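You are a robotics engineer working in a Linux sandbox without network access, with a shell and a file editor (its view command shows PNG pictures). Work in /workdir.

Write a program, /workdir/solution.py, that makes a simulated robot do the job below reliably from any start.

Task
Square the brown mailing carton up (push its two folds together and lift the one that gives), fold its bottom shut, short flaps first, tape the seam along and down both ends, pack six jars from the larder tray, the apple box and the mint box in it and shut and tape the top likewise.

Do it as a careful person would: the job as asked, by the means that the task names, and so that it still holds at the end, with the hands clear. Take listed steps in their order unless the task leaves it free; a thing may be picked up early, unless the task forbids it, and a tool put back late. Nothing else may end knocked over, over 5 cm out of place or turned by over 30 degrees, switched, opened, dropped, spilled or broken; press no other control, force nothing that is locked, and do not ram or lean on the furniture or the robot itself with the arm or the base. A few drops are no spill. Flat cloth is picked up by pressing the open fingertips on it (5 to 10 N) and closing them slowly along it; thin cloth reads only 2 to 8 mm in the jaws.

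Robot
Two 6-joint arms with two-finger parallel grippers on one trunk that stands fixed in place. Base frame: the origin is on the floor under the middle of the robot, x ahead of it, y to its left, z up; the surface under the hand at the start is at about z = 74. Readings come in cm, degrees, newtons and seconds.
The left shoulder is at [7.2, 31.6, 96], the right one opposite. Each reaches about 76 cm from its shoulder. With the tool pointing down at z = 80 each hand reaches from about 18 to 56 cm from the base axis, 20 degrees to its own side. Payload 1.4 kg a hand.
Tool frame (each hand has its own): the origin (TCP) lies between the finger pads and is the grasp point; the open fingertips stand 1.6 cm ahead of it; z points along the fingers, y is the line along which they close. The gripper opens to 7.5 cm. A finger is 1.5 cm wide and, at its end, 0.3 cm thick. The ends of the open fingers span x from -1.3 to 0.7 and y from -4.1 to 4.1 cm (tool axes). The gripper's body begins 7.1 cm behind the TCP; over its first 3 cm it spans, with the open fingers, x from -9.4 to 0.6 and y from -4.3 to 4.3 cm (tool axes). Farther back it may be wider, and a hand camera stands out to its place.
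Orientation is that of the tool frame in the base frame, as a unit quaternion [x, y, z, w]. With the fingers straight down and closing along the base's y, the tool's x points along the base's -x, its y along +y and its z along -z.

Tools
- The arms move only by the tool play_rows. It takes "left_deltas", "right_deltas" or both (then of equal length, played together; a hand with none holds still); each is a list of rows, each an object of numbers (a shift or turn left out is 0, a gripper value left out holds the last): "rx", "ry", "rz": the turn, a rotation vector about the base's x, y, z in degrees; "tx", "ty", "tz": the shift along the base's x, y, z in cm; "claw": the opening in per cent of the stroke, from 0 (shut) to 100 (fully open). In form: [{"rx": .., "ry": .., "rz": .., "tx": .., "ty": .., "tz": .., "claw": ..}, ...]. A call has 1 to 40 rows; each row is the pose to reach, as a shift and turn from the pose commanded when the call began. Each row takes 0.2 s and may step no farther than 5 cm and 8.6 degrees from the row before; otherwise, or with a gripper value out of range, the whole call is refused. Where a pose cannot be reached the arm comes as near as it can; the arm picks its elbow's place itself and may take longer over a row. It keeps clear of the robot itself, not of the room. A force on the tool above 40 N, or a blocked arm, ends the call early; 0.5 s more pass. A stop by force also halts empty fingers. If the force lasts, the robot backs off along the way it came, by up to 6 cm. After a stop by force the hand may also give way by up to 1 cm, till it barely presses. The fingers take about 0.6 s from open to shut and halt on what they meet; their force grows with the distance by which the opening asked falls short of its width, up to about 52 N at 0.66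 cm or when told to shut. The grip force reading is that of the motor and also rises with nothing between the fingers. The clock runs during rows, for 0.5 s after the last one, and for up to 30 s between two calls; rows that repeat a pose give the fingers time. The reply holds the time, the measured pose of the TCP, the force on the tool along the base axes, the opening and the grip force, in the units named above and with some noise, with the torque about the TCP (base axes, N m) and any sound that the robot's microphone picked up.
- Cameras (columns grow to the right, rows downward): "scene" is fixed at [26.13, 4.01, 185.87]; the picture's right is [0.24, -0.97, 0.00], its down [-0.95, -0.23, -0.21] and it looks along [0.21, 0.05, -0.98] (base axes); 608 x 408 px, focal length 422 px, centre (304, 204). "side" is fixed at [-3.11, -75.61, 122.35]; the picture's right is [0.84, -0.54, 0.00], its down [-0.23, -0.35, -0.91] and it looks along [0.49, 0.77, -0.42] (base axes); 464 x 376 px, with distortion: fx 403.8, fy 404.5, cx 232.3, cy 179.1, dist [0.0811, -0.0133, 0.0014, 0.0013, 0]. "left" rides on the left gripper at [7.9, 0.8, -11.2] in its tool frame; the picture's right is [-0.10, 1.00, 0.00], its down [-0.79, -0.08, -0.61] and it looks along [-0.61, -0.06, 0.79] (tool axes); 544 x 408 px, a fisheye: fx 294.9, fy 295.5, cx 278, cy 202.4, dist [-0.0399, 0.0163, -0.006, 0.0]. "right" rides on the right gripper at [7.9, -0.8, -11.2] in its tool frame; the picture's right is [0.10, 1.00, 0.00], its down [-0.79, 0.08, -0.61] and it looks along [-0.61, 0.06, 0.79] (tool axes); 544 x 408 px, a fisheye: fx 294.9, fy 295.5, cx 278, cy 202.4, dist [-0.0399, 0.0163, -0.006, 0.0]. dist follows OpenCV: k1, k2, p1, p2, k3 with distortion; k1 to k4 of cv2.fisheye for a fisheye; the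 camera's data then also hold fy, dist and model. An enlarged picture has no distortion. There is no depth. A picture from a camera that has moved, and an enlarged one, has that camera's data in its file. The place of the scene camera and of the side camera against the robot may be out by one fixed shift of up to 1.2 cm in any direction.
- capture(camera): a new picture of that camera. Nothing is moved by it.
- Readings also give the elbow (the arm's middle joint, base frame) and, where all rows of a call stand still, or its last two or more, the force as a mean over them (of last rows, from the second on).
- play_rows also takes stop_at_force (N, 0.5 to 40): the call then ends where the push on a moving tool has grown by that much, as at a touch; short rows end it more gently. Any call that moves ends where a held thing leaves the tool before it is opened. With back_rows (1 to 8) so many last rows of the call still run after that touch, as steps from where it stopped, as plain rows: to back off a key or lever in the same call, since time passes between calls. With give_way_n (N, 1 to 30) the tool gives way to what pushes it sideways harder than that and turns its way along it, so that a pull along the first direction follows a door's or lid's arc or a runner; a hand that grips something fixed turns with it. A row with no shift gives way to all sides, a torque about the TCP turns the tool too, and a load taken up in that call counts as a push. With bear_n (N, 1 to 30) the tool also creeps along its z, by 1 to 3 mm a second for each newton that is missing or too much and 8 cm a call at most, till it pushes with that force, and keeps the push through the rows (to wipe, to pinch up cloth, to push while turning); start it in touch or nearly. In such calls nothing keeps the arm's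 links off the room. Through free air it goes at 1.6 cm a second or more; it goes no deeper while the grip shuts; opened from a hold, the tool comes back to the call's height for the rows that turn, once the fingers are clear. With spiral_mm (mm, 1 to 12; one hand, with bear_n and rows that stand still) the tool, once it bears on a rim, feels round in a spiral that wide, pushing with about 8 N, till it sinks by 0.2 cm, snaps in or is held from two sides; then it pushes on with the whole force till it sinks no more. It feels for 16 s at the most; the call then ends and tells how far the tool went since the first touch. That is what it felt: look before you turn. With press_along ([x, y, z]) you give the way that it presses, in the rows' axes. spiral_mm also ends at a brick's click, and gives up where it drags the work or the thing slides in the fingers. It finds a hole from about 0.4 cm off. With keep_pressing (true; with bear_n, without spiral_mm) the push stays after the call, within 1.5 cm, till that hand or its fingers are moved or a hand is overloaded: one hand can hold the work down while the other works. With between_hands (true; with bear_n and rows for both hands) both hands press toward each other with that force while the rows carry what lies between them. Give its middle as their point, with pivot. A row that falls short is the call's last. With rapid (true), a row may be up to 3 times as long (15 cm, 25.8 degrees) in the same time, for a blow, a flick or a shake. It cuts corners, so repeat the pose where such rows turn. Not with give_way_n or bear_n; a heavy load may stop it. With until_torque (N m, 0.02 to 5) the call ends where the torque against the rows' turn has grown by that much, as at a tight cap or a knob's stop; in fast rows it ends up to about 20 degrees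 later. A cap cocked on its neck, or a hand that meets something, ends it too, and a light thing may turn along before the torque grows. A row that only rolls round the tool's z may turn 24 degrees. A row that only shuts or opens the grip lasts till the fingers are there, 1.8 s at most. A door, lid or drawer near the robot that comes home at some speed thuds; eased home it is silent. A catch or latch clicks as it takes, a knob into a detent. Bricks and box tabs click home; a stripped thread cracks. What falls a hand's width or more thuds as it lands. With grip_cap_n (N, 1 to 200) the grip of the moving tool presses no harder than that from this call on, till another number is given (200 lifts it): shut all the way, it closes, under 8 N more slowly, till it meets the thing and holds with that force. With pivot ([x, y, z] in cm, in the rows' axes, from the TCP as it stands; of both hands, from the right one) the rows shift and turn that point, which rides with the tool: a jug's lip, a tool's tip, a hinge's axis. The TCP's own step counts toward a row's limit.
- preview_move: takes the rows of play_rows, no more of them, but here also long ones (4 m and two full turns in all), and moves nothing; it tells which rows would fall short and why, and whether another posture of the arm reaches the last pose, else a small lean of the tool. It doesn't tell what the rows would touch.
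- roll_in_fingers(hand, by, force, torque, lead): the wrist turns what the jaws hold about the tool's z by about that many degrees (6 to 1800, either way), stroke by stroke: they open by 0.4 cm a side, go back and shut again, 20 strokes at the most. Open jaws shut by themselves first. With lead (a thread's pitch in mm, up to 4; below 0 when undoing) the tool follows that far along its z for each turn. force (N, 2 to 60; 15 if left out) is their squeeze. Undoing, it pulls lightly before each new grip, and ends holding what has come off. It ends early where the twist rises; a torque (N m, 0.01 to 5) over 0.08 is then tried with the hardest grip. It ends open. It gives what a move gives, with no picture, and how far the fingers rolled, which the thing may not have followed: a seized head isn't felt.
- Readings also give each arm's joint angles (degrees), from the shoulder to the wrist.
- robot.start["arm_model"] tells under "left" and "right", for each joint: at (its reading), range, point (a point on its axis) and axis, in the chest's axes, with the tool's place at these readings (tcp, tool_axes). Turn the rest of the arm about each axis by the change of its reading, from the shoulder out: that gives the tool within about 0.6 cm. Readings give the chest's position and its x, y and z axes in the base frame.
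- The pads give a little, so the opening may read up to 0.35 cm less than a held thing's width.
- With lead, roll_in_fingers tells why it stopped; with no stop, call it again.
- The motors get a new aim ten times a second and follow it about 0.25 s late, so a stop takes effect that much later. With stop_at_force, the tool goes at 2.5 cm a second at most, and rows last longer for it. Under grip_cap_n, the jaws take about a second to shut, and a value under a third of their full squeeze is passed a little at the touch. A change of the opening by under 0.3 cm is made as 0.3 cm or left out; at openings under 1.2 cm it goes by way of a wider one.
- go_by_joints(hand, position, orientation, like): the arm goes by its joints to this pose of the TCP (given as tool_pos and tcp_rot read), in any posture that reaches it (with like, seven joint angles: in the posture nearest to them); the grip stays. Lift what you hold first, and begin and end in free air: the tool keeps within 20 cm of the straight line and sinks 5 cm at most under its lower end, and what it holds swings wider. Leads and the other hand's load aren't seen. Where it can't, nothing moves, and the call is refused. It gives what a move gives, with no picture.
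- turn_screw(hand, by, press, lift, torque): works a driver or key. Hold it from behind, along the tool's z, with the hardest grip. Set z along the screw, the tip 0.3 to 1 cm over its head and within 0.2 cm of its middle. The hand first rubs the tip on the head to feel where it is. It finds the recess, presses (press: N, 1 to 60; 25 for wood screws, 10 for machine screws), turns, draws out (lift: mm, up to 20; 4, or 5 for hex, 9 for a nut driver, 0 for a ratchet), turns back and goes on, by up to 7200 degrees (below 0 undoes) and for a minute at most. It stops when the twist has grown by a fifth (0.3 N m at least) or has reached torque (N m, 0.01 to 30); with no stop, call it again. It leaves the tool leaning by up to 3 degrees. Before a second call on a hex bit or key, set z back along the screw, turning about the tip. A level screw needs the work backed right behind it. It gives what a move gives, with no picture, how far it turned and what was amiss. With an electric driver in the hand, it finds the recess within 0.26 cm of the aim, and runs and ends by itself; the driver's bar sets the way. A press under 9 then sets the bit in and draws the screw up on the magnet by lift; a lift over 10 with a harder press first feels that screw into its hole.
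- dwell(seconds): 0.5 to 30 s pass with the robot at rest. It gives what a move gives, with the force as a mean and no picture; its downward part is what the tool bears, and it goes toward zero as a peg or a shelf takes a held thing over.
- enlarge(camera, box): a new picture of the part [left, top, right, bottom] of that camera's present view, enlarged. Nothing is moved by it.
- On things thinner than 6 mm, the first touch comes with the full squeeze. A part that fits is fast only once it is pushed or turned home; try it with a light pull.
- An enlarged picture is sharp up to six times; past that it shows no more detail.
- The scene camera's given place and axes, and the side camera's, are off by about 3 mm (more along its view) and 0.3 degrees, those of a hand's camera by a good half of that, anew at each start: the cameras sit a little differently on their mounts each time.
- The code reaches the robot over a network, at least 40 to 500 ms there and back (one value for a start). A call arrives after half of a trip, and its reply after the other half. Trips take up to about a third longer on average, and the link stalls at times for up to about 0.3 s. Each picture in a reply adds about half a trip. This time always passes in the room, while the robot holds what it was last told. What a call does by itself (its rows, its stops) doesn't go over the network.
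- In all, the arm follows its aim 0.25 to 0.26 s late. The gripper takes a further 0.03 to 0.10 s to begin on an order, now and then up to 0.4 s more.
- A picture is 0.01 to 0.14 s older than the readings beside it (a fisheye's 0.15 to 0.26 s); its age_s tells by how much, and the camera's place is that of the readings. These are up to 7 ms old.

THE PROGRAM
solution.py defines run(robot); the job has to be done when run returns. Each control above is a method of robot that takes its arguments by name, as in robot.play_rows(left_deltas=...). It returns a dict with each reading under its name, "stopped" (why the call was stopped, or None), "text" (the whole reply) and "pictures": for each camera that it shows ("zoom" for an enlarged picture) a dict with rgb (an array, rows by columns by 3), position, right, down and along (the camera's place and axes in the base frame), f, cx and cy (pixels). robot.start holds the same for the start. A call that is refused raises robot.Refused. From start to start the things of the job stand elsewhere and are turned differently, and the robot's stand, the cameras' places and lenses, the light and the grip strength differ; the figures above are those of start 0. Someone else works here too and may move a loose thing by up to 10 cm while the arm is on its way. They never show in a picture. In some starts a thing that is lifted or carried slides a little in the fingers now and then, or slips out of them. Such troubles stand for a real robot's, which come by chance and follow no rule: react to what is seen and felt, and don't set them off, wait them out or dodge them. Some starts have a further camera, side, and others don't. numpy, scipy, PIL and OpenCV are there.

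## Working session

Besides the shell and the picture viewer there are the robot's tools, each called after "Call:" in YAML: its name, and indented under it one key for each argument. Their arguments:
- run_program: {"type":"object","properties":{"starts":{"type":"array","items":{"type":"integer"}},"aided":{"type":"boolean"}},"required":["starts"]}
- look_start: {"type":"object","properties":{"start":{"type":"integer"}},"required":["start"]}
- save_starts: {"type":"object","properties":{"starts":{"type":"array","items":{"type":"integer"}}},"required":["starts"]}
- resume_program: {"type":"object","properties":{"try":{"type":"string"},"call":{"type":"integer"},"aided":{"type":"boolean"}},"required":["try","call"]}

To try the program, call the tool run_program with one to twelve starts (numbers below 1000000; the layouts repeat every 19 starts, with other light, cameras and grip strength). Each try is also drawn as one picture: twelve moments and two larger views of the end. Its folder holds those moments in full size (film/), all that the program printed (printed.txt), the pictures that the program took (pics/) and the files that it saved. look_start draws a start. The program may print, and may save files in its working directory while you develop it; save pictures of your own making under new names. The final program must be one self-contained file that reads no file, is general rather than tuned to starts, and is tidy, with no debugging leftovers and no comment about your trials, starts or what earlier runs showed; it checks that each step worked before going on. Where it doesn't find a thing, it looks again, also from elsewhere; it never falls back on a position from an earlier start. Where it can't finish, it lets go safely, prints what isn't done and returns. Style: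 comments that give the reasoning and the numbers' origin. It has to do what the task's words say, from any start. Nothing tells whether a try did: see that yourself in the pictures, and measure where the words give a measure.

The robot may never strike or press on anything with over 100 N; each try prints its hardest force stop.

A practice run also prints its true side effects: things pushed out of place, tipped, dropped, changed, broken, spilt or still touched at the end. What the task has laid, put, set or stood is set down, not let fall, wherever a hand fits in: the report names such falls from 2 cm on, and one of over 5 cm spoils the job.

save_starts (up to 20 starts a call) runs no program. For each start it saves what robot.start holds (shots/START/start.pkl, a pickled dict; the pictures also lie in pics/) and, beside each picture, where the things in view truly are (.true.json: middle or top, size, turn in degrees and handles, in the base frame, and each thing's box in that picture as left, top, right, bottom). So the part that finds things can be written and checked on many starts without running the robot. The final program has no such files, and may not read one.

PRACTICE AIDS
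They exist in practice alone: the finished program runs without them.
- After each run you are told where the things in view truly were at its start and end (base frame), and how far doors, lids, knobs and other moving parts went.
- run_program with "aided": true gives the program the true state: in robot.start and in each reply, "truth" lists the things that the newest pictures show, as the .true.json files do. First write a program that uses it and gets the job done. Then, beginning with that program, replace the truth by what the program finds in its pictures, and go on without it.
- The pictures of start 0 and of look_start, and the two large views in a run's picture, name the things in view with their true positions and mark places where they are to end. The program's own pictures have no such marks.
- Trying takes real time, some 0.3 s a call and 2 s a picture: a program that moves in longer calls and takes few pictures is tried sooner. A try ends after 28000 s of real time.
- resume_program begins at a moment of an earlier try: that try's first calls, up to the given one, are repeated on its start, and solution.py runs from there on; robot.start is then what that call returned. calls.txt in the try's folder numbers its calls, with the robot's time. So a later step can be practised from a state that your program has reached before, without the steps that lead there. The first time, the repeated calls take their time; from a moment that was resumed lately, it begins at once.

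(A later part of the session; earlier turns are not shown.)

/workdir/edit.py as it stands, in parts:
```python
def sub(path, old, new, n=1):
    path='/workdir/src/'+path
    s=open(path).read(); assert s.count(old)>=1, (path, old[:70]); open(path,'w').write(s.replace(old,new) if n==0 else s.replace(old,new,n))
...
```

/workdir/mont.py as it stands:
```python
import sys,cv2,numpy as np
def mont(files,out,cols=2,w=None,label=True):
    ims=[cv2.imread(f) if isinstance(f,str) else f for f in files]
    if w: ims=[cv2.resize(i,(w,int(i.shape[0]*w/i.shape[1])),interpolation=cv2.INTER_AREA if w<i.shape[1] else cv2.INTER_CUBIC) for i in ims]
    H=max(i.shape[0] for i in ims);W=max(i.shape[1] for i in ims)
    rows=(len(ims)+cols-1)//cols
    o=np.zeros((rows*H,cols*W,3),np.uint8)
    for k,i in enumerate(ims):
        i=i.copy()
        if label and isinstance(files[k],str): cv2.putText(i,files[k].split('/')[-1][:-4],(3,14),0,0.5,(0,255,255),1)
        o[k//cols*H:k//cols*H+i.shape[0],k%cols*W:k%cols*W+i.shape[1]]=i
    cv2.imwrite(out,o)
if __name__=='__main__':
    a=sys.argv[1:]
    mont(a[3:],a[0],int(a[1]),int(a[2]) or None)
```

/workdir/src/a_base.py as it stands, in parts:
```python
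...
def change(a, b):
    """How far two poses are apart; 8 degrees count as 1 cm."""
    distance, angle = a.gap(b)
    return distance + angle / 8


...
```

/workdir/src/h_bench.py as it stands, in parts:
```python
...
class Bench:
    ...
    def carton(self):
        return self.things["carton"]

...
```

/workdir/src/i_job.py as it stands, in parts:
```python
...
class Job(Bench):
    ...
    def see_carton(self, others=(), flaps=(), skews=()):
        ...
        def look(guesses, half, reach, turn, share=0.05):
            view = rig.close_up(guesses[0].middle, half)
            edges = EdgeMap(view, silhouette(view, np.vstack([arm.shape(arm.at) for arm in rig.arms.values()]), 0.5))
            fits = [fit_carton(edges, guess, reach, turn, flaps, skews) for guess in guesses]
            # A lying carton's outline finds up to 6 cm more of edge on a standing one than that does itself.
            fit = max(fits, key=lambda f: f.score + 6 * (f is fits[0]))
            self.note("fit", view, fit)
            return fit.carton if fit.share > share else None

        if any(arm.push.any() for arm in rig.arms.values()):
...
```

```bash
cd /workdir; cat src/e_xfit.py; cat mis.sh; ./mis.sh 065; cat edit.py; sed -n 1,140p src/dev.py
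```

```text
# ----------------------------------------------------------- seeing the carton

class EdgeMap:
    """The straight edges of a picture, as vectors at twice their direction, so that an edge's two senses are one."""

    def __init__(self, view, hidden):
        self.view = view
        colours = log_colours(view.rgb)
        colours = 2 * colours - colours.mean(-1, keepdims=True)     # card and wood differ more in tint than in brightness
        # The flutes make a cut edge a row of dashes some 9 pixels apart, so steps are averaged over more than that length.
        y, x = np.mgrid[-16:17, -16:17].astype(np.float32)
        field, total = 0, 0
        for angle in np.arange(12) * math.pi / 12:
            along, across = x * math.cos(angle) + y * math.sin(angle), y * math.cos(angle) - x * math.sin(angle)
            kernel = across * np.exp(-0.5 * ((along / 6.5) ** 2 + (across / 0.75) ** 2))
            energy = blur((cv2.filter2D(colours, -1, kernel / (kernel * across).sum()) ** 2).mean(-1), 1.0)
            field, total = field + energy[..., None] * np.float32([math.cos(2 * angle), math.sin(2 * angle)]), total + energy
        size, shown = np.sqrt(total) + 1e-6, (~hidden).astype(np.float32)
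        field *= (shown / (size * (size + 0.01)))[..., None]
        # Taking off the wider neighbourhood leaves nothing of the wood's grain.
        self.fine, self.coarse = (np.dstack([(blur(field, a) - blur(field, b)) * gain * shown[..., None], shown])
                                  for a, b, gain in ((1.0, 6.0, 1.6), (2.5, 10.0, 2.0)))

    def score(self, points, ways, weights, shifts=np.zeros(3), coarse=False):
        """The length of edge (cm) found at these points, less a fifth of what is in view; one for each shift."""
        step = self.view.pixel(points + 0.1 * ways) - self.view.pixel(points)
        u, v = step.T / (np.linalg.norm(step, axis=1) + 1e-9)
        wanted = np.column_stack([u * u - v * v, 2 * u * v, np.full(len(u), -0.2)]) * weights[:, None]
        found = pick(self.coarse if coarse else self.fine, self.view.pixel(points + shifts[..., None, :]))
        return (found * wanted).sum((-1, -2))


def carton_lines(carton, panels):
    """The carton's edges as (start, end, plainness, panel); an unbent crease hardly shows."""
    for k, (frame, half, length) in enumerate(panels):
        if k < 4:
            # A wall's frame is that of a flap folded down inside, so its x points inward.
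            across = [(-0.1, length, 1.0)] + [(-0.2, DEEP - 0.8 * (k < FIRST), 0.3)] * (carton.height == ON_FLAPS)
        else:
            across = [(0.1, 0, np.interp(abs(carton.angles[k - 4]), [10, 40], [0.3, 1]))]
            across += [(0, length - TAPE_WIDTH / 2, 0.4) if carton.taped and k - 4 >= FIRST else (0, length, 1.0)]
        for x, z, weight in across:
            yield frame(x, -half, z), frame(x, half, z), weight, k
        for y in (-half, half):
            yield frame(0, y, 0), frame(0, y, length), 1.0, k


def carton_edges(carton, eye):
    """Points along the edges that the carton does not itself hide from the eye, their directions and weights (cm as seen)."""
    panels, rows = carton.panels(), []
    for a, b, weight, k in carton_lines(carton, panels):
        size = np.linalg.norm(np.cross(b - a, unit(a + b - 2 * eye)))
        n = math.ceil(size / 0.8)
        rows.append(np.column_stack([a + np.outer((np.arange(n) + 0.5) / n, b - a), np.tile([*unit(b - a), weight * size / n, k], (n, 1))]))
    rows = np.vstack(rows)
    for k, (frame, half, length) in enumerate(panels):
        p, e = frame.inv()(rows[:, :3]), frame.inv()(eye)
        t = p[:, 0] / (p[:, 0] - e[0] + 1e-9)
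        hit = np.abs(p + t[:, None] * (e - p) - (0, 0, length / 2))
        rows = rows[(rows[:, 7] == k) | (np.abs(p[:, 0]) < 0.22) | (t < 0) | (hit[:, 1] > half + 0.1) | (hit[:, 2] > length / 2 + 0.1)]
    points, ways, weights = rows[:, :3], rows[:, 3:6], rows[:, 6]

    # Edges that fall together in the picture share one edge's worth.
    sight = points - eye
    sight /= np.linalg.norm(sight, axis=1, keepdims=True)
    normal = np.cross(sight, ways)
    normal /= np.linalg.norm(normal, axis=1, keepdims=True) + 1e-9
    seen = sight * np.linalg.norm(points.mean(0) - eye)
    i, j = spatial.cKDTree(seen).query_pairs(1.0, output_type="ndarray").T
    apart = seen[i] - seen[j]
    aside = (apart * normal[i]).sum(1)
    along = np.sqrt(np.maximum((apart ** 2).sum(1) - aside ** 2, 0))
    alike = np.maximum(1 - along / 0.8, 0) * np.exp(-(aside / 0.45) ** 2) * (normal[i] * normal[j]).sum(1) ** 8
    crowd = weights + np.bincount(i, alike * weights[j], len(rows)) + np.bincount(j, alike * weights[i], len(rows))
    return points, ways, weights / np.maximum(crowd / 0.8, 1)


Fit = collections.namedtuple("Fit", "score share carton")


def fit_carton(edges, guess, reach, turn, flaps=(), skews=()):
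    """The carton within reach cm and turn degrees of the guess that the edges bear out best, with the length and
    the share of its edges that are found. The named flaps may have any angle, and the walls any of the skews."""
    eye, middle = edges.view.pose.p, guess.middle

    def doubt(c):
        """In cm of edge: what it takes to believe in a change."""
        return (3 * min(np.linalg.norm(c.middle - middle) / 4, 1) + 3 * min(c.pose.gap(guess.pose)[1] / 12, 1)
                + 0.05 * abs(c.skew - guess.skew) + 0.08 * np.minimum(np.abs(np.subtract(c.angles, guess.angles)), 60).sum())

    def score(c):
        return edges.score(*carton_edges(c, eye)) - doubt(c)

    def slide(c, coarse):
        points, ways, weights = carton_edges(c, eye)

        def moved_score(pose):
            move = pose @ Pose(-middle)
            return edges.score(move(points), ways @ move.R.T, weights, coarse=coarse) - doubt(c.changed(move @ c.pose))

        return c.changed(climb(moved_score, Pose(middle), 0.3 if coarse else 0.15)[0] @ Pose(-middle) @ c.pose)

    def bend(c):
        for flap in flaps:
            c = max((c.changed(flap=flap, angle=a) for a in [c.angles[flap], *range(-24, 109, 4)]), key=score)
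        # Of a lying carton mostly the upper wall shows, so that keeps its place.
        shifts = [WIDE / 2 * (level(c.skew) - level(s))[1] * c.lying for s in skews]
        return max([c] + [c.changed(c.pose @ Pose(d * EX), s) for d, s in zip(shifts, skews)], key=score)

    span = np.arange(-reach, reach + 0.01, 0.5)
    shifts = np.stack(np.meshgrid(span, span, [0.0]), -1).reshape(-1, 3)
    trials = []
    for yaw in np.arange(-turn, turn + 0.01, 2.5):
        pose = guess.pose.turned(EZ, yaw, middle)
        scores = edges.score(*(a[::2] for a in carton_edges(guess.changed(pose), eye)), shifts, True)
        trials += [(scores[k], pose.shifted(shifts[k])) for k in np.argsort(-scores)[:8]]
    starts = [guess.pose]
    for _, pose in sorted(trials, key=lambda t: -t[0]):
        if len(starts) < 4 and all(pose.gap(p)[0] > 1.1 or pose.gap(p)[1] > 4 for p in starts[1:]):
            starts.append(pose)
    fits = sorted((slide(slide(guess.changed(pose), True), False) for pose in starts), key=score)
    found = max((slide(bend(c), False) for c in fits[-2:]), key=score)
    points, ways, weights = carton_edges(found, eye)
    in_view = weights @ pick(edges.fine, edges.view.pixel(points))[:, 2]
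    length = edges.score(points, ways, weights)
    return Fit(length, length / (in_view + 5), found)
#!/bin/bash
for d in runs/$1_*; do echo "== $(basename $d)"; grep "MISHAP\|FAILED\|thud\|blocked\|strip False\|LIMIT.* room -[0-9][0-9]\|passed its\|leant.*[0-9][0-9] N\|Traceback" $d/log.txt | sed 's/play_rows STOPPED: stopped in//; s/  */ /g' | cut -c1-${2:-90} | awk '{k=$0; sub(/^ ?\[[0-9]+\] ([0-9]+s )?/,"",k); if(k!=p)print; p=k}' | head -${3:-12}; done
== 065_start42
[275] 581s MISHAP a thing slipped out of the left hand
[402] 825s MISHAP cannot make out the carton
FAILED 15 pack the mint box cannot make out the carton
[422] 852s MISHAP cannot make out the carton
== 065_start43
[445] 882s strip False 1.0
[457] 910s MISHAP the tape does not hold the flaps from end to end
[474] 946s strip False 1.0
[486] 974s MISHAP the tape does not hold the flaps from end to end
[503] 1009s strip False 1.0
[515] 1037s MISHAP the tape does not hold the flaps from end to end
[532] 1073s strip False 1.0
[544] 1101s MISHAP the tape does not hold the flaps from end to end
[557] 1132s MISHAP a thing slipped out of the right hand
FAILED 17 tape the top a thing slipped out of the right hand
[576] 1150s MISHAP cannot find the tape gun
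== 065_start58
[516] 1257s MISHAP a thing slipped out of the right hand
== 065_start60
[299] 617s MISHAP a thing slipped out of the left hand
== 065_start61
 [166] | heard: thud
[166] 316s MISHAP a thing slipped out of the right hand
[182] 333s MISHAP cannot find the tape gun
FAILED 6 tape the bottom cannot find the tape gun
[232] 376s MISHAP cannot find the tape gun
== 065_start65
== 065_start66
[96] 190s MISHAP the carton does not stay square
== 065_start68
[467] 1066s MISHAP a thing slipped out of the right hand
def sub(path, old, new, n=1):
    path='/workdir/src/'+path
    s=open(path).read(); assert s.count(old)>=1, (path, old[:70]); open(path,'w').write(s.replace(old,new) if n==0 else s.replace(old,new,n))
def between(path, a, b, new):
    path='/workdir/src/'+path
    s=open(path).read(); i=s.index(a); j=s.index(b,i) if b else len(s); open(path,'w').write(s[:i]+new+s[j:])


# ---- dev helpers
FLUSH=1
import pickle, os, time, sys, io
np.set_printoptions(precision=2, suppress=True, linewidth=200)
NCALL = [0]; LAST = {}
import builtins
def print(*a, **k):
    if os.environ.get('DRY') or os.path.exists('/workdir/off.py') and os.getcwd()=='/workdir' and 'OFFLINE' in globals(): return builtins.print(*a, **k)
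    with open('log.txt','a') as f: builtins.print(*a, file=f)
    if str(a[0]).startswith(('FAILED','DONE','Not done')): builtins.print(*a)
_call = Rig.call
def _counted(self, name, **a):
    r = _call(self, name, **a)
    NCALL[0] += 1
    if r.get('stopped'): print('  [%d] %s STOPPED: %s' % (NCALL[0], name, r['stopped'][:90]))
    if name == 'play_rows':
        for l in r['text'].split('\n'):
            if l.split(':')[0].split('_')[0] not in ('left','right','time','chest position','chest axes') and l.strip() and 'joints allow' not in l and not l.startswith('stop'): print('  [%d] |' % NCALL[0], l[:300])
    if 'truth' in r:
        Rig.truth = r['truth']
        for x in Rig.truth: LAST[x['name']] = x
    if 'time' in r: Rig.time = r['time']
    with open('states.pkl', 'ab') as f: pickle.dump((NCALL[0], _plain(self.arms), Rig.truth), f)
    return r
Rig.call = _counted
Rig.truth = []; Rig.time = 0
_play = Rig.play
def _checked(self, tracks, **o):
    for s, tr in tracks.items():
        rooms = [self.arms[s].room(p, f) for p, c, f in tr]
        if min(rooms) < 0.5:
            k = int(np.argmin(rooms)); print('  [%d] LIMIT %s room %.1f at row %d/%d' % (NCALL[0] + 1, s, rooms[k], k, len(tr)), tr[k][0].p, self.arms[s].joints_for(tr[k][0], tr[k][2]).round(0))
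    return _play(self, tracks, **o)
Rig.play = _checked
def show(rig, tag, sides=SIDES):
    for s in sides:
        a = rig.arms[s]
        print('[%d] %s %s aim' % (NCALL[0], tag, s[0]), a.aim.p.round(1), 'err', a.at.p - a.aim.p, rotvec(a.at.R @ a.aim.R.T).round(1), 'F', a.force.round(0), 'gap', a.gap, 'q', a.q.round(0).astype(int))
def truth(name, t=None):
    return [x for x in (t or Rig.truth) if x['name'] == name]
def tshow(tag=''):
    o = []
    for x in Rig.truth:
        n = x['name'].replace('brown mailing carton', 'C')
        if 'now' in x: o.append('%s=%.0f' % (n[2:].replace(' flap','').replace(' bottom','B').replace(' top','T').replace(' wall','W'), x['now']))
        elif n in ('C', 'red tape gun'): o.append('%s %s yaw %.0f tilt %s' % (n, x['centre'], x['yaw'], x.get('tilt')))
    print('[%d] T %s:' % (NCALL[0], tag), '; '.join(sorted(o)))
def save(name, v):
    cv2.imwrite(name + '.png', cv2.cvtColor(v.rgb if isinstance(v, View) else v, cv2.COLOR_RGB2BGR))
NSNAP = [0]
def snap(rig, p, half=22, cams=('scene', 'side'), tag=''):
    for cam in cams:
        if cam in SIDES: z = rig.look(cam)
        elif cam == 'scene': z = rig.close_up(np.array(p, float), half)
        else:
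            v = getattr(rig, 'sideview', None)
            if v is None: continue
            c = v.pixel(p); h = half * v.f[0] / np.linalg.norm(v.pose.p - p)
            H, W = v.rgb.shape[:2]
            hw, hh = min(h * W / H, W / 2), min(h, H / 2)
            c = np.clip(c, [hw, hh], [W - hw, H - hh])
            z = rig.zoom(cam, [c[0] - hw, c[1] - hh, c[0] + hw, c[1] + hh])
        save('s%02d_%s_%s' % (NSNAP[0], tag, cam), z); NSNAP[0] += 1
    tshow(tag)
def _plain(o):
    if isinstance(o, (Pose, View, Arm, ArmModel, Rig, Job)) or type(o).__module__ == Pose.__module__ and hasattr(o, '__dict__') and not isinstance(o, type):
        return ('__obj__', type(o).__name__, {k: _plain(v) for k, v in o.__dict__.items() if k not in ('robot', 'left', 'right') or not isinstance(o, Rig)})
    if isinstance(o, dict): return {k: _plain(v) for k, v in o.items()}
    if isinstance(o, list): return [_plain(v) for v in o]
    if isinstance(o, tuple): return tuple(_plain(v) for v in o)
    return o
def _live(o):
    if isinstance(o, tuple) and len(o) == 3 and isinstance(o[0], str) and o[0] == '__obj__':
        c = globals()[o[1]]; x = c.__new__(c); x.__dict__.update({k: _live(v) for k, v in o[2].items()}); return x
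    if isinstance(o, dict): return {k: _live(v) for k, v in o.items()}
    if isinstance(o, list): return [_live(v) for v in o]
    if isinstance(o, tuple): return tuple(_live(v) for v in o)
    return o
def checkpoint(job, name):
    job.rig.call('dwell', seconds=0.5)
    job.truth_ = Rig.truth
    pickle.dump((NCALL[0], _plain(job)), open('ck_%s.pkl' % name, 'wb'))
    print('CHECKPOINT', name, 'call', NCALL[0], 'time', Rig.time)
def begin(robot, run=None, name=None, at=None):
    if run is None:
        job = Job(robot)
        if 'side' in robot.start['pictures']: job.rig.sideview = View(robot.start['pictures']['side'])
        return job
    NCALL[0], o = pickle.load(open('/workdir/runs/%s/ck_%s.pkl' % (run, name), 'rb'))
    job = _live(o); rig = job.rig
    rig.robot = robot; rig.left, rig.right = rig.arms['left'], rig.arms['right']
    for a in rig.arms.values():
        a.__dict__.setdefault('adrift',True); a.__dict__.setdefault('held',np.zeros((0,4)))
        if not hasattr(a,'push'): a.load, a.contact, a.push, a.lag = (np.zeros(3), 0.0), TIP, np.zeros(3), np.zeros(6)
    if not hasattr(rig,'obstacles'): rig.obstacles={"bench": Block(Pose((50, 0, TABLE - 20)), (200, 300, 40)),"stand": Block(Pose((0, 0, 80)), (32, 86, 8))}
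    Rig.truth = getattr(job, 'truth_', None) or robot.start.get('truth', [])
    if at:
        with open('/workdir/runs/%s/states.pkl' % at[0], 'rb') as f:
            while NCALL[0] != at[1] or f.tell() == 0: NCALL[0], arms, Rig.truth = pickle.load(f)
        rig.arms = _live(arms); rig.left, rig.right = rig.arms['left'], rig.arms['right']
    for x in Rig.truth: LAST[x['name']] = x
    return job
def jacobian(side, q):
    T0 = arm_frames(side, q)[-1]; J = np.zeros((6, 6))
    for k in range(6):
        d = np.zeros(6); d[k] = 0.01; T = arm_frames(side, q + d)[-1]
        J[:, k] = np.r_[(T.p - T0.p) / 100, np.radians(rotvec(T.R @ T0.R.T))] / math.radians(0.01)
    return J

def tframe():
    t = truth('brown mailing carton inside')[0]
    return place(t['top'][0], t['top'][1], t['yaw'] + 90) @ Pose((4.2, -7.5, 0))
def theta():
    w = [x['now'] if 'back' not in x['name'] else 180 - x['now'] for x in Rig.truth if 'wall' in x['name']]
    return round(w[0], 1) if w else None
def tbox(T=None):
    """true frame of the carton: origin at the middle of the front wall's inner face; x to the top flaps, y to the left fold"""
    P = tparts(T)
    if '' not in P:
        for n, s in (('front bottom flap', 1), ('front top flap', -1)):
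            if n in P: return place(*P[n]['pivot'][:2], wrap(heading(P[n]['axis']) + 90, 180)) @ Pose((4.8 * s, 0, 0))
        for n, s in (('back bottom flap', 1), ('back top flap', -1)):
            if n in P and P[n]['pivot'][2] < 76: return place(*P[n]['pivot'][:2], wrap(heading(P[n]['axis']) + 90, 180)) @ Pose((4.8 * s, 15.1, 0))
    t = P.get('') or LAST['brown mailing carton']
    return place(t['centre'][0], t['centre'][1], t['yaw'] + 90)
def tgun():
    t = LAST.get('red tape gun') or dict(centre=[53.1,-31.4,76.9], yaw=15.0)
    return place(t['centre'][0], t['centre'][1], t['yaw'], t['centre'][2]) @ Pose((-2.33, -1.62, 0))
def wrench(arm):
    """outside force and torque (about TCP, base axes) from the motors' lag"""
    return np.linalg.solve(jacobian(arm.side, arm.q).T, -arm.lag / ArmModel.SOFT)
def tall(*words):
    for x in Rig.truth:
        if any(w in x['name'] for w in words): print('   ', {k: v for k, v in x.items() if k != 'box'})
def tstand():
    """true frame of the standing carton: on the table, x = long axis toward near-left"""
    t = truth('brown mailing carton')[0]; h = 135 + wrap(t['yaw'] - 135, 180)
    return place(*t['centre'][:2], h) @ Pose((0, -7.68 if t['centre'][2] > 83 else 7.68, 0))
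```

```bash
cd /workdir; sed -n 140,272p src/dev.py; cat off.py; ls runs/065_start61 | head -50; grep -n "CHECKPOINT" runs/065_start61/log.txt runs/065_start43/log.txt | tail -30
```

```text
    return place(*t['centre'][:2], h) @ Pose((0, -7.68 if t['centre'][2] > 83 else 7.68, 0))
def flaps(which='bottom'):
    return ' '.join('%s=%.0f' % (x['name'].split()[3][0].upper(), x['now']) for x in sorted(Rig.truth, key=lambda x: x['name']) if which + ' flap' in x['name'])
def arm_balls(side, pose, gap):
    return np.vstack([placed(pose, hand_shape(round(gap,1))), arm_shape(side, pose)])
def apart(a, b):
    return np.min(np.linalg.norm(a[:, None, :3] - b[None, :, :3], axis=-1) - a[:, None, 3] - b[None, :, 3])
def flap_block(S, out, half, z, a):
    side = np.cross(EZ, out); F = Pose(half * out + z * EZ, np.column_stack([out, side, EZ])).turned(side, -a)
    return Block(S @ F @ Pose((0.17, 0, 3.75)), (0.35, 14.4 if half > 10 else 22, 7.5))
_play2 = Rig.play
def _apart(self, tracks, **o):
    n = len(next(iter(tracks.values()))); worst = (99, 0)
    for k in range(n):
        e = {s: tracks[s][k][:2] if s in tracks else (a.aim, a.claw) for s, a in self.arms.items()}
        worst = min(worst, (apart(*[arm_balls(s, p, c * .075) for s, (p, c) in e.items()]), k))
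    if worst[0] < 0.3: print('  [%d] LIMIT arms apart %.1f at row %d/%d' % (NCALL[0] + 1, *worst, n))
    return _play2(self, tracks, **o)
if os.environ.get('DRY'): Rig.play = _apart

# ---- whole-job helpers
DRY=bool(os.environ.get('DRY')); AIDED=[True]; NSEE=[0]
def _note(self,*w): print('[%d] %.0fs'%(NCALL[0],Rig.time),*[x.round(2) if isinstance(x,np.ndarray) else round(x,2) if isinstance(x,float) else x for x in w])
Bench.note=_note
C_='brown mailing carton'
def tparts(T=None): return {x['name'][len(C_)+1:]:x for x in (Rig.truth if T is None else T) if x['name'].startswith(C_)}
def tcarton(c,T=None,off=np.zeros(3)):
    """true pose (fitted to the truth's centres and hinges), flap angles (None where unknown) and misfit of a carton"""
    T=tparts(T); up=c.height==ON_BOTTOM; which,other=('top','bottom') if up else ('bottom','top')
    names=['left','right']+(['front','back'] if up else ['back','front'])
    ang=[T[n+' '+which+' flap']['now'] if n+' '+which+' flap' in T else None for n in names]
    th=[x['now'] if 'back' not in k else 180-x['now'] for k,x in T.items() if 'wall' in k]; th=[x['now'] if 'left' not in k else 180-x['now'] for k,x in T.items() if 'wall' in k]
    skew=(90-th[0]) if th else 0.0; pts=[]; dirs=[]
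    for k,n in enumerate(names):
        b=FACING[k]*(HALF_LONG if k<2 else HALF_WIDE)+(k>=2)*HALF_WIDE*math.sin(math.radians(skew))*(-EX if n=='back' else EX)*1.0
        for key,f,z in ((n+' '+which+' flap','pivot',c.height-.4*(k<2)),(n+' '+other+' flap','pivot',c.height-DEEP+.4*(k<2)),(n+' wall' if n!='front' else '','centre',c.height-DEEP/2)):
            if key in T:
                pts.append((b+z*EZ,np.array(T[key][f])+off))
                if k>=2 and f=='pivot': dirs.append(heading(T[key]['axis']))
    if '' in T: dirs.append(T['']['yaw'] if abs(c.pose.R[2,2])>.5 else T['']['yaw'])
    if not pts: return None,ang,skew,0
    A,B=map(np.array,zip(*pts)); h0=heading(c.pose.R[:,0])
    def res(v):
        P=c.pose.shifted(vec(v[0],v[1],0)).turned(EZ,v[2]); return np.r_[(P(A)-B).ravel(),[wrap(h0+v[2]-d,180)/5 for d in dirs[:1] if abs(wrap(h0-d,180))<40],v[2]*.001]
    r=optimize.least_squares(res,np.zeros(3)); v=r.x
    return c.pose.shifted(vec(v[0],v[1],0)).turned(EZ,v[2]),ang,skew,float(np.abs(r.fun).max())
def ttube(c,T,off):
    """truth for any state: fits pose and skew to the hinge middles and wall middles"""
    P=tparts(T); up=c.height==ON_BOTTOM; which,other=('top','bottom') if up else ('bottom','top'); names=['left','right']+(['front','back'] if up else ['back','front'])
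    ang=[P[n+' '+which+' flap']['now'] if n+' '+which+' flap' in P else None for n in names]
    pts=[];dirs=[]
    for k,n in enumerate(names):
        for key,f,z in ((n+' '+which+' flap','pivot',0),(n+' '+other+' flap','pivot',DEEP-.8*(k<2)),(n+' wall' if n!='front' else '','centre',DEEP/2-.4*(k<2))):
            if key in P:
                pts.append((k,z,np.array(P[key][f])+off))
                if f=='pivot' and abs(P[key]['axis'][2])<.5: dirs.append((k,heading(P[key]['axis'])))
    if not pts: return None,ang,0
    def make(v): return c.changed(c.pose.shifted(vec(v[0],v[1],0)).turned(EZ,v[2]),skew=c.skew+v[3])
    def res(v):
        W=make(v).panels(); return np.r_[np.ravel([W[k][0](0,0,z)-p for k,z,p in pts]),[wrap(heading(W[k][0].R[:,1])-d,180)/5 for k,d in dirs],v[2]*.002,v[3]*.002]
    r=optimize.least_squares(res,np.zeros(4)); t=make(r.x); t.angles=[a if b is None else b for a,b in zip(c.angles,ang)]
    return t,ang,float(np.abs(r.fun).max())
def dump(file,view,**d):
    cv2.imwrite(file+'.png',view.rgb[...,::-1])
    pickle.dump(dict(view=_plain({k:x for k,x in view.__dict__.items() if k not in ('rgb','points','seen')}),truth=Rig.truth,**_plain(d)),open(file+'.pkl','wb'))
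def _note2(self,*w):
    if w[0]!='fit': return _note(self,*w)
    view,fit=w[1:]; c=fit.carton; g=self.carton; d=g.pose.R.T@(c.middle-g.middle); o=''
    dump('see%03d'%NCALL[0],view,guess=g,fit=c,off=self.off,arms=self.rig.arms)
    if AIDED[0]:
        t,ang,bad=ttube(c,None,self.off)
        if t is not None: o='| err %s %.0f A %s sk %.0f bad %.1f'%((c.middle-t.middle)[:2].round(1),wrap(heading(c.pose.R[:,0])-heading(t.pose.R[:,0])),[None if a is None else round(a) for a in ang],t.skew,bad)
    _note(self,'C %s%s at (%.1f %.1f %.0f) moved %s %.0f s %.0f/%.2f A %s sk %.0f'%('L' if c.lying else 'SU'[c.height==ON_BOTTOM],'T'*c.taped,*c.middle[:2],heading(c.pose.R[:,0]),d.round(1),wrap(heading(c.pose.R[:,0])-heading(g.pose.R[:,0])),fit.score,fit.share,[round(a) for a in c.angles],c.skew),o)
Bench.note=_note2; Bench.off=np.zeros(3)
def tthing(job,thing,near):
    n='red tape gun' if isinstance(thing,Gun) else 'jar' if isinstance(thing,Jar) else thing.name
    return min(truth(n),key=lambda t:np.linalg.norm(t['centre']+job.off-near),default=None)
_search=Bench.search
def _search2(self,thing,view,near,half):
    r=_search(self,thing,view,near,half); mid=vec(2.33,1.62,0) if isinstance(thing,Gun) else thing.middle
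    t=tthing(self,thing,(r or thing.pose)(mid)) if AIDED[0] else None
    dump('find%03d'%NCALL[0],view,name=thing.name,near=near,half=half,things=self.things,true=t,off=self.off,corner=self.corner)
    _note(self,'search',thing.name,'F'*thing.fallen,view.model or 'scene','NONE' if r is None else 'moved %s up %s'%((r(mid)-thing.pose(mid))[:2].round(1),r.R[2].round(1)),'' if t is None else '| true %s yaw %.0f tilt %s'%(np.round(t['centre']+self.off,1),t['yaw'],t.get('tilt'))+('' if r is None else ' err %s'%(r(mid)-t['centre']-self.off).round(1)))
    return r
Bench.search=_search2
_fhg=gun_sits_right
def gun_sits_right(view,gun):
    dump('held%03d'%NCALL[0],view,gun=gun); return _fhg(view,gun)
_pack=Job.pack
def _pack2(self,side,names,slot):
    _pack(self,side,names,slot)
    if DRY or not AIDED[0]: return
    P=self.carton.pose; o=[(np.linalg.norm(P.inv()(t['centre']+self.off)[:2]-slot[:2]),P.inv()(t['centre']+self.off),t) for t in Rig.truth if t['name'] in ('jar',*BOXES)]
    if o: d,p,t=min(o,key=lambda e:e[0]); _note(self,'   true place off',p[:2]-slot[:2],'z',p[2],'tilt',t.get('tilt'))
Job.pack=_pack2
def stages(robot,first=0,last=99,run=None,fix=lambda job:0):
    AIDED[0]='truth' in robot.start
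    job=begin(robot,run,str(first-1)) if run else begin(robot)
    fix(job); steps=job.steps()
    for k in range(first,min(last+1,len(steps))):
        print('=====',k,steps[k][0],'call',NCALL[0],'t %.0f'%Rig.time); t0=time.process_time(); STAGE[0]=k
        try: job.persist(steps[k][1])
        except Failed as e:
            print('FAILED',k,steps[k][0],e)
            if not DRY: snap(job.rig,vec(42,-4,82),half=30); job.give_up()
            return job
        if k==0 and not DRY:
            job.off=np.zeros(3)
            if AIDED[0]: job.off=job.flat.p-(tbox(robot.start['truth']+list(LAST.values()))@Pose((0,-7.55,0))).p
            print('corner',job.corner,'off',job.off,{n:(t.pose.p[:2].round(1).tolist(),round(heading(t.pose.R[:,0]))) for n,t in job.things.items() if isinstance(t,Thing)})
        if k==1: print(*['%s (%.1f %.1f %.0f)'%(n,*p.p[:2],heading(p.R[:,0])) for n in ('flat','lane','standing','spot','upright','parking') for p in [getattr(job,n,None)] if p],'cpu %.0f'%(time.process_time()-t0))
        if not DRY: checkpoint(job,str(k))
    print('DONE up to',k); return job
STAGE=[0]
def find_ck(robot):
    """the newest checkpoint that this resumed start comes from"""
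    import glob, re
    t=robot.start['time']; out=[]
    for f in glob.glob('/workdir/runs/*/printed.txt')+glob.glob('/workdir/runs/*/log.txt'):
        for m in re.finditer(r'CHECKPOINT (\d+) call (\d+) time ([\d.]+)',open(f).read()):
            run=f.split('/')[-2]
            if abs(float(m[3])-t)<3:
                A=pickle.load(open('/workdir/runs/%s/ck_%s.pkl'%(run,m[1]),'rb'))[1][2]['rig'][2]['arms']
                out.append((round(abs(float(m[3])-t)+sum(np.linalg.norm(A[s][2]['read'][2]['p']-robot.start[s+'_tool_pos']) for s in SIDES),2),-int(run[:3]),run,int(m[1])))
    print('RESUME',min(out)); return min(out)[2:]
def resume(robot,last=99,fix=lambda job:0):
    try:
        if robot.start['time']<1: return stages(robot,0,last)
        run,k=find_ck(robot); return stages(robot,k+1,last,run,fix)
    except Exception as e:
        if DRY: raise
        import traceback; print(traceback.format_exc()); print('FAILED crash',repr(e))

import glob,pickle
OFFLINE=1
for f in sorted(glob.glob('/workdir/src/[a-z]_*.py'))+['/workdir/src/dev.py']: exec(open(f).read())
np.set_printoptions(precision=2, suppress=True, linewidth=200)
def mkview(d):
    v=View.__new__(View); v.__dict__.update(d); v.pose=Pose(*d['pose']); return v
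def save(name, v):
    cv2.imwrite(name, cv2.cvtColor(v.rgb if isinstance(v, View) else v, cv2.COLOR_RGB2BGR))
def loadpic(path):
    import json
    d=json.load(open(path+'.json')); d['rgb']=cv2.cvtColor(cv2.imread(path+'.png'),cv2.COLOR_BGR2RGB); return View(d)
def ortho(v,z,x0,x1,y0,y1,res):
    X,Y=np.meshgrid(np.arange(x1,x0,-res),np.arange(y1,y0,-res),indexing='ij')
    P=np.stack([X,Y,np.full_like(X,z)],-1)
    px=v.pixel(P).astype(np.float32)
    ok=(((P-v.pose.p)@v.pose.R)[...,2]>1)&(px[...,0]>=0)&(px[...,1]>=0)&(px[...,0]<v.rgb.shape[1]-1)&(px[...,1]<v.rgb.shape[0]-1)
    return cv2.remap(v.rgb,px[...,0],px[...,1],cv2.INTER_LINEAR)*ok[...,None].astype(np.uint8),ok
def mkbench(d):
    b=BenchMap.__new__(BenchMap); b.__dict__.update(d); b.pose=Pose(*d['pose']); b.points=grid(Pose((0,0,TABLE)),b.XS,b.YS,b.RES); return b
def benches():
    import json
    for f in sorted(glob.glob('/workdir/runs/005*/data.pkl'))+sorted(glob.glob('/workdir/runs/004*/data.pkl')):
        s=int(f.split('start')[1].split('/')[0]); D=pickle.load(open(f,'rb'))
        b=mkbench(D['map']) if 'map' in D else BenchMap([mkview(t) for t in D['tiles']])
        yield s,b,json.load(open(f'/workdir/shots/{s%19}/pics/000_scene.true.json'))['things']
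def loadsee(path):
    D=pickle.load(open(path+'.pkl','rb')); v=View.__new__(View); v.__dict__.update(_live(D['view'])); v.rgb=cv2.imread(path+'.png')[...,::-1].copy()
    return v,{k:_live(x) for k,x in D.items() if k!='view'}
def drawballs(v,img,balls,col):
    m=np.zeros(img.shape[:2],np.uint8)
    for b in balls: cv2.circle(m,tuple(int(round(c*8)) for c in v.pixel(b[:3])),int(8*b[3]*cm_in_pixels(v,b[:3])),1,-1,shift=3)
    cv2.drawContours(img,cv2.findContours(m,cv2.RETR_LIST,cv2.CHAIN_APPROX_NONE)[0],-1,col,1)
calls.txt
ck_0.pkl
ck_1.pkl
ck_2.pkl
ck_3.pkl
ck_4.pkl
ck_5.pkl
film
film.png
find045.pkl
find045.png
find161.pkl
find161.png
find182.pkl
find182.png
find194.pkl
find194.png
find206.pkl
find206.png
find218.pkl
find218.png
find232.pkl
find232.png
find235.pkl
find235.png
find244.pkl
find244.png
find256.pkl
find256.png
log.txt
pics
printed.txt
s00__scene.png
s01__side.png
see059.pkl
see059.png
see066.pkl
see066.png
see069.pkl
see069.png
see076.pkl
see076.png
see079.pkl
see079.png
see096.pkl
see096.png
see106.pkl
see106.png
see109.pkl
see109.png
runs/065_start61/log.txt:3:CHECKPOINT 0 call 41 time 45.1
runs/065_start61/log.txt:7:CHECKPOINT 1 call 42 time 50.1
runs/065_start61/log.txt:12:CHECKPOINT 2 call 56 time 78.7
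runs/065_start61/log.txt:22:CHECKPOINT 3 call 107 time 172.5
runs/065_start61/log.txt:26:CHECKPOINT 4 call 118 time 207.0
runs/065_start61/log.txt:44:CHECKPOINT 5 call 159 time 296.6
runs/065_start43/log.txt:3:CHECKPOINT 0 call 41 time 46.4
runs/065_start43/log.txt:7:CHECKPOINT 1 call 42 time 52.4
runs/065_start43/log.txt:12:CHECKPOINT 2 call 56 time 84.0
runs/065_start43/log.txt:20:CHECKPOINT 3 call 95 time 163.8
runs/065_start43/log.txt:24:CHECKPOINT 4 call 106 time 200.0
runs/065_start43/log.txt:40:CHECKPOINT 5 call 146 time 289.9
runs/065_start43/log.txt:74:CHECKPOINT 6 call 186 time 376.7
runs/065_start43/log.txt:82:CHECKPOINT 7 call 222 time 462.0
runs/065_start43/log.txt:91:CHECKPOINT 8 call 239 time 490.8
runs/065_start43/log.txt:100:CHECKPOINT 9 call 256 time 519.9
runs/065_start43/log.txt:109:CHECKPOINT 10 call 273 time 548.2
runs/065_start43/log.txt:118:CHECKPOINT 11 call 290 time 577.4
runs/065_start43/log.txt:130:CHECKPOINT 12 call 319 time 630.1
runs/065_start43/log.txt:142:CHECKPOINT 13 call 348 time 682.9
runs/065_start43/log.txt:151:CHECKPOINT 14 call 366 time 717.7
runs/065_start43/log.txt:163:CHECKPOINT 15 call 395 time 775.5
runs/065_start43/log.txt:177:CHECKPOINT 16 call 434 time 860.4
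```

```bash
cd /workdir; cat > k.py <<'E'
exec(open('/workdir/edit.py').read())
sub('i_job.py', '''            return fit.carton if fit.share > share else None
''', '''            # Where it is expected, little has to show: seen from straight above, an open carton is hardly more than its rim.
            least = np.interp(min(change(fit.carton.pose, guess.pose) for guess in guesses), [1, 4], [0.01, share])
            return fit.carton if fit.share > least else None
''')
E
python3 k.py; grep -n "def change" -A8 src/a_base.py; for r in 058 060 061 062 063 064 065; do ls -d runs/${r}_* 2>/dev/null | tr '\n' ' '; echo; done; grep -l "slipped out of the right" runs/*/log.txt
```

```text
99:def change(a, b):
100-    """How far two poses are apart; 8 degrees count as 1 cm."""
101-    distance, angle = a.gap(b)
102-    return distance + angle / 8
103-
104-
105-def tip_at(point, R, tip=TIP):
106-    """The pose with these axes that puts one of its own points, as a rule the fingertips, at a place."""
107-    return Pose(point - R @ tip, R)
runs/058_start2 runs/058_start24 runs/058_start25 runs/058_start28 runs/058_start39 
runs/060_start41 runs/060_start42 runs/060_start43 runs/060_start58 runs/060_start65 runs/060_start66 



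runs/064_start41 runs/064_start42 runs/064_start43 runs/064_start58 runs/064_start65 runs/064_start66 
runs/065_start42 runs/065_start43 runs/065_start58 runs/065_start60 runs/065_start61 runs/065_start65 runs/065_start66 runs/065_start68 
runs/064_start43/log.txt
runs/065_start43/log.txt
runs/065_start58/log.txt
runs/065_start61/log.txt
runs/065_start68/log.txt
```

```bash
cd /workdir; grep -n "least = np.interp" src/i_job.py; for r in 064_start43 065_start43 065_start58 065_start61 065_start68; do echo "== $r"; grep -n "slipped out of the right" -B6 -A8 runs/$r/log.txt | cut -c1-170 | head -18; done
```

```text
91:            least = np.interp(min(change(fit.carton.pose, guess.pose) for guess in guesses), [1, 4], [0.01, share])
== 064_start43
160-[347] 683s fits tape gun [(0.63, [36.0, -39.3, 76.9])]
161-[347] 683s search tape gun  fisheye moved [ 1.  -0.1] up [0. 0. 1.] | true [ 33.2 -38.6  76.9] yaw -5 tilt 0 err [ 1.1 -0.5  0. ]
162-[349] 684s fits tape gun [(0.63, [36.0, -39.3, 76.9])]
163-[349] 684s search tape gun  fisheye moved [ 0. -0.] up [0. 0. 1.] | true [ 33.2 -38.6  76.9] yaw -5 tilt 0 err [ 1.1 -0.5  0. ]
164-  [354] play_rows STOPPED: stopped in row 5 (right hand): the held thing left the tool; the commanded pose is now the
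165-  [354] | heard: thud
166:[354] 693s MISHAP a thing slipped out of the right hand
167-[361] 700s C S at (41.1 -5.7 131) moved [-0.  0.  0.] -0 s 37/0.22 A [90, 90, 55, 55] sk 0 | err [-0.1 -0.3] -0 A [None, 88, None, 52] sk -1 bad 0.1
168-[370] 705s fits tape gun []
169-[370] 705s search tape gun F scene NONE | true [ 31.4 -23.7  80.7] yaw -5 tilt 149
170-[370] 705s MISHAP cannot find the tape gun
== 065_start43
240-[546] 1107s C U at (40.3 -2.9 131) moved [-0. -0.  0.] 0 s 27/0.19 A [90, 90, 55, 55] sk 0 | err [-0.1 -0.2] -0 A [None, 89, None, 53] sk 2 bad 0.1
241-[548] 1112s C U at (40.4 -2.9 130) moved [-0.1 -0.   0. ] -0 s 21/0.20 A [90, 90, 55, 55] sk 0 | err [-0.1 -0.2] -1 A [89, 89, 53, 53] sk 2 bad 0.1
242-[550] 1117s level second -0.46
243-[552] 1120s fits tape gun [(0.79, [33.7, -39.8, 76.9])]
244-[552] 1120s search tape gun  fisheye moved [-0.2 -0. ] up [0. 0. 1.] | true [ 33.3 -40.8  76.9] yaw 69 tilt 0 err [-0.3 -0.6  0. ]
245-  [557] play_rows STOPPED: stopped in row 16 (right hand): the held thing left the tool; the commanded pose is now th
246:[557] 1132s MISHAP a thing slipped out of the right hand
247:FAILED 17 tape the top a thing slipped out of the right hand
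248-[559] T : C [45.1, 3.2, 79.0] yaw -49 tilt 90; backT=77; backW=93; frontT=66; leftB=90; leftT=89; leftW=87
249-[566] 1143s C U at (41.7 3.4 111) moved [ 4.  -5.1  0. ] -20 s 21/0.16 A [90, 90, 55, 55] sk 0 | err [-0.1 -0.3] -0 A [88, None, 42, None] sk 3 bad 0.1
250-[567] 1143s C U at (41.7 3.4 111) moved [ 4.  -5.1  0. ] -20 s 20/0.15 A [90, 90, 55, 55] sk 0 | err [-0.1 -0.3] -0 A [88, None, 42, None] sk 3 bad 0.1
251-[576] 1150s fits tape gun []
252-[576] 1150s search tape gun F scene NONE 
253-[576] 1150s MISHAP cannot find the tape gun
254-[576] 1150s shift tape gun 16 True 2.65 ('right', array([ 63. , -19.9,  76.9]), array([0., 0., 1.]))
255-[579] 1157s fits tape gun []
== 065_start58
224-CHECKPOINT 17 call 510 time 1242.9
225-===== 18 put the tape gun back call 510 t 1243
226-[510] 1243s shift tape gun 17 True 2.65 ('right', array([ 60. , -37.7,  76.9]), array([0., 0., 1.]))
227-[512] 1249s fits tape gun [(0.72, [37.3, -48.6, 76.9])]
228-[512] 1249s search tape gun  fisheye moved [0.6 0.1] up [0. 0. 1.] | true [ 35.3 -49.3  76.9] yaw 30 tilt 0 err [ 0.5 -0.   0. ]
229-  [516] play_rows STOPPED: stopped in row 6 (right hand): the held thing left the tool; the commanded pose is now the
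230:[516] 1257s MISHAP a thing slipped out of the right hand
231-[523] 1268s C UT at (40.5 -1.8 134) moved [ 0. -0.  0.] 0 s 30/0.22 A [90, 90, 90, 90] sk 0 | err [-0.1 -0. ] -0 A [90, 90, None, 90] sk 3 bad 0.0
232-[532] 1275s fits tape gun [(0.78, [36.5, -50.3, 76.9]), (0.44, [39.5, -49.5, 76.9]), (0.43, [36.2, -46.8, 76.9])]
233-[532] 1275s search tape gun F scene moved [1.4 0.7] up [0. 0. 1.] | true [ 35.2 -50.8  76.9] yaw 30 tilt 0 err [-0.2 -0.2  0. ]
234-[532] 1275s shift tape gun 16 True 2.65 ('right', array([ 60. , -37.7,  76.9]), array([0., 0., 1.]))
235-[535] 1286s fits tape gun [(0.74, [37.2, -49.9, 76.9])]
236-[535] 1286s search tape gun F fisheye moved [0.7 0.4] up [0. 0. 1.] | true [ 35.2 -50.8  76.9] yaw 30 tilt 0 err [0.4 0.2 0. ]
237-[547] 1314s fits tape gun [(0.82, [59.3, -37.7, 76.9]), (0.44, [63.0, -37.8, 76.9])]
238-[547] 1314s search tape gun  scene moved [-0.7 -0. ] up [0. 0. 1.] | true [ 57.6 -37.3  76.9] yaw -1 tilt 0 err [-0.  -0.2  0. ]
== 065_start61
44-CHECKPOINT 5 call 159 time 296.6
45-===== 6 tape the bottom call 159 t 297
46-[161] 303s fits tape gun [(0.78, [37.8, -48.7, 76.9]), (0.59, [40.7, -46.5, 76.9])]
47-[161] 303s search tape gun  fisheye moved [-0.3 -0.4] up [0. 0. 1.] | true [ 36.5 -49.4  76.9] yaw 39 tilt 0 err [-0.1 -0.3  0. ]
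48-  [166] play_rows STOPPED: stopped in row 24 (right hand): the held thing left the tool; the commanded pose is now th
49-  [166] | heard: thud
50:[166] 316s MISHAP a thing slipped out of the right hand
51-[173] 327s C S at (44.9 -2.6 135) moved [ 1.7 -3.8  0. ] 3 s 32/0.19 A [90, 90, 55, 55] sk 0 | err [-0.1 -0.2] -0 A [87, 87, None, 52] sk 0 bad 0.0
52-[182] 333s fits tape gun []
53-[182] 333s search tape gun F scene NONE 
54-[182] 333s MISHAP cannot find the tape gun
55-[185] 338s C S at (44.8 -2.6 135) moved [ 0. -0.  0.] 0 s 33/0.20 A [90, 90, 55, 55] sk 0 | err [-0.1 -0.1] -0 A [87, 87, None, 52] sk 0 bad 0.0
56-[194] 344s fits tape gun []
57-[194] 344s search tape gun F scene NONE 
58-[194] 344s MISHAP cannot find the tape gun
== 065_start68
212-CHECKPOINT 17 call 459 time 1042.7
213-===== 18 put the tape gun back call 459 t 1043
214-[459] 1043s shift tape gun 10 True 2.65 ('right', array([ 47.5, -34.7,  76.9]), array([0., 0., 1.]))
215-[461] 1049s fits tape gun [(0.66, [31.2, -46.6, 76.9])]
216-[461] 1049s search tape gun  fisheye moved [-0.3 -0.6] up [0. 0. 1.] | true [ 30.1 -47.9  76.9] yaw 50 tilt 0 err [-0.1  0.1  0. ]
217-  [467] play_rows STOPPED: stopped in row 8 (right hand): the held thing left the tool; the commanded pose is now the
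218:[467] 1066s MISHAP a thing slipped out of the right hand
219-[474] 1076s C UT at (40.1 -0.4 137) moved [ 0. -0.  0.] 0 s 30/0.27 A [90, 90, 90, 90] sk 0 | err [ 0.2 -0. ] -0 A [90, None, None, 90] sk 2 bad 0.0
220-[483] 1082s fits tape gun [(0.74, [49.2, -35.8, 76.9])]
221-[483] 1082s search tape gun F scene moved [4.1 0.7] up [0. 0. 1.] 
222-[483] 1082s shift tape gun 16 True 2.65 ('right', array([ 47.5, -34.7,  76.9]), array([0., 0., 1.]))
223-[486] 1091s fits tape gun []
224-[486] 1091s search tape gun F fisheye NONE | true [ 47.5 -35.4  76.9] yaw -15 tilt 0
225-[495] 1096s fits tape gun [(0.74, [49.2, -35.8, 76.9])]
226-[495] 1096s search tape gun F scene moved [-0. -0.] up [0. 0. 1.] 
```

```bash
cd /workdir; python3 mont.py /tmp/m.png 3 600 runs/065_start61/s00__scene.png runs/065_start61/s01__side.png runs/065_start61/find182.png runs/065_start43/find576.png runs/064_start43/find370.png runs/065_start61/find161.png
```

```text
(no output)
```

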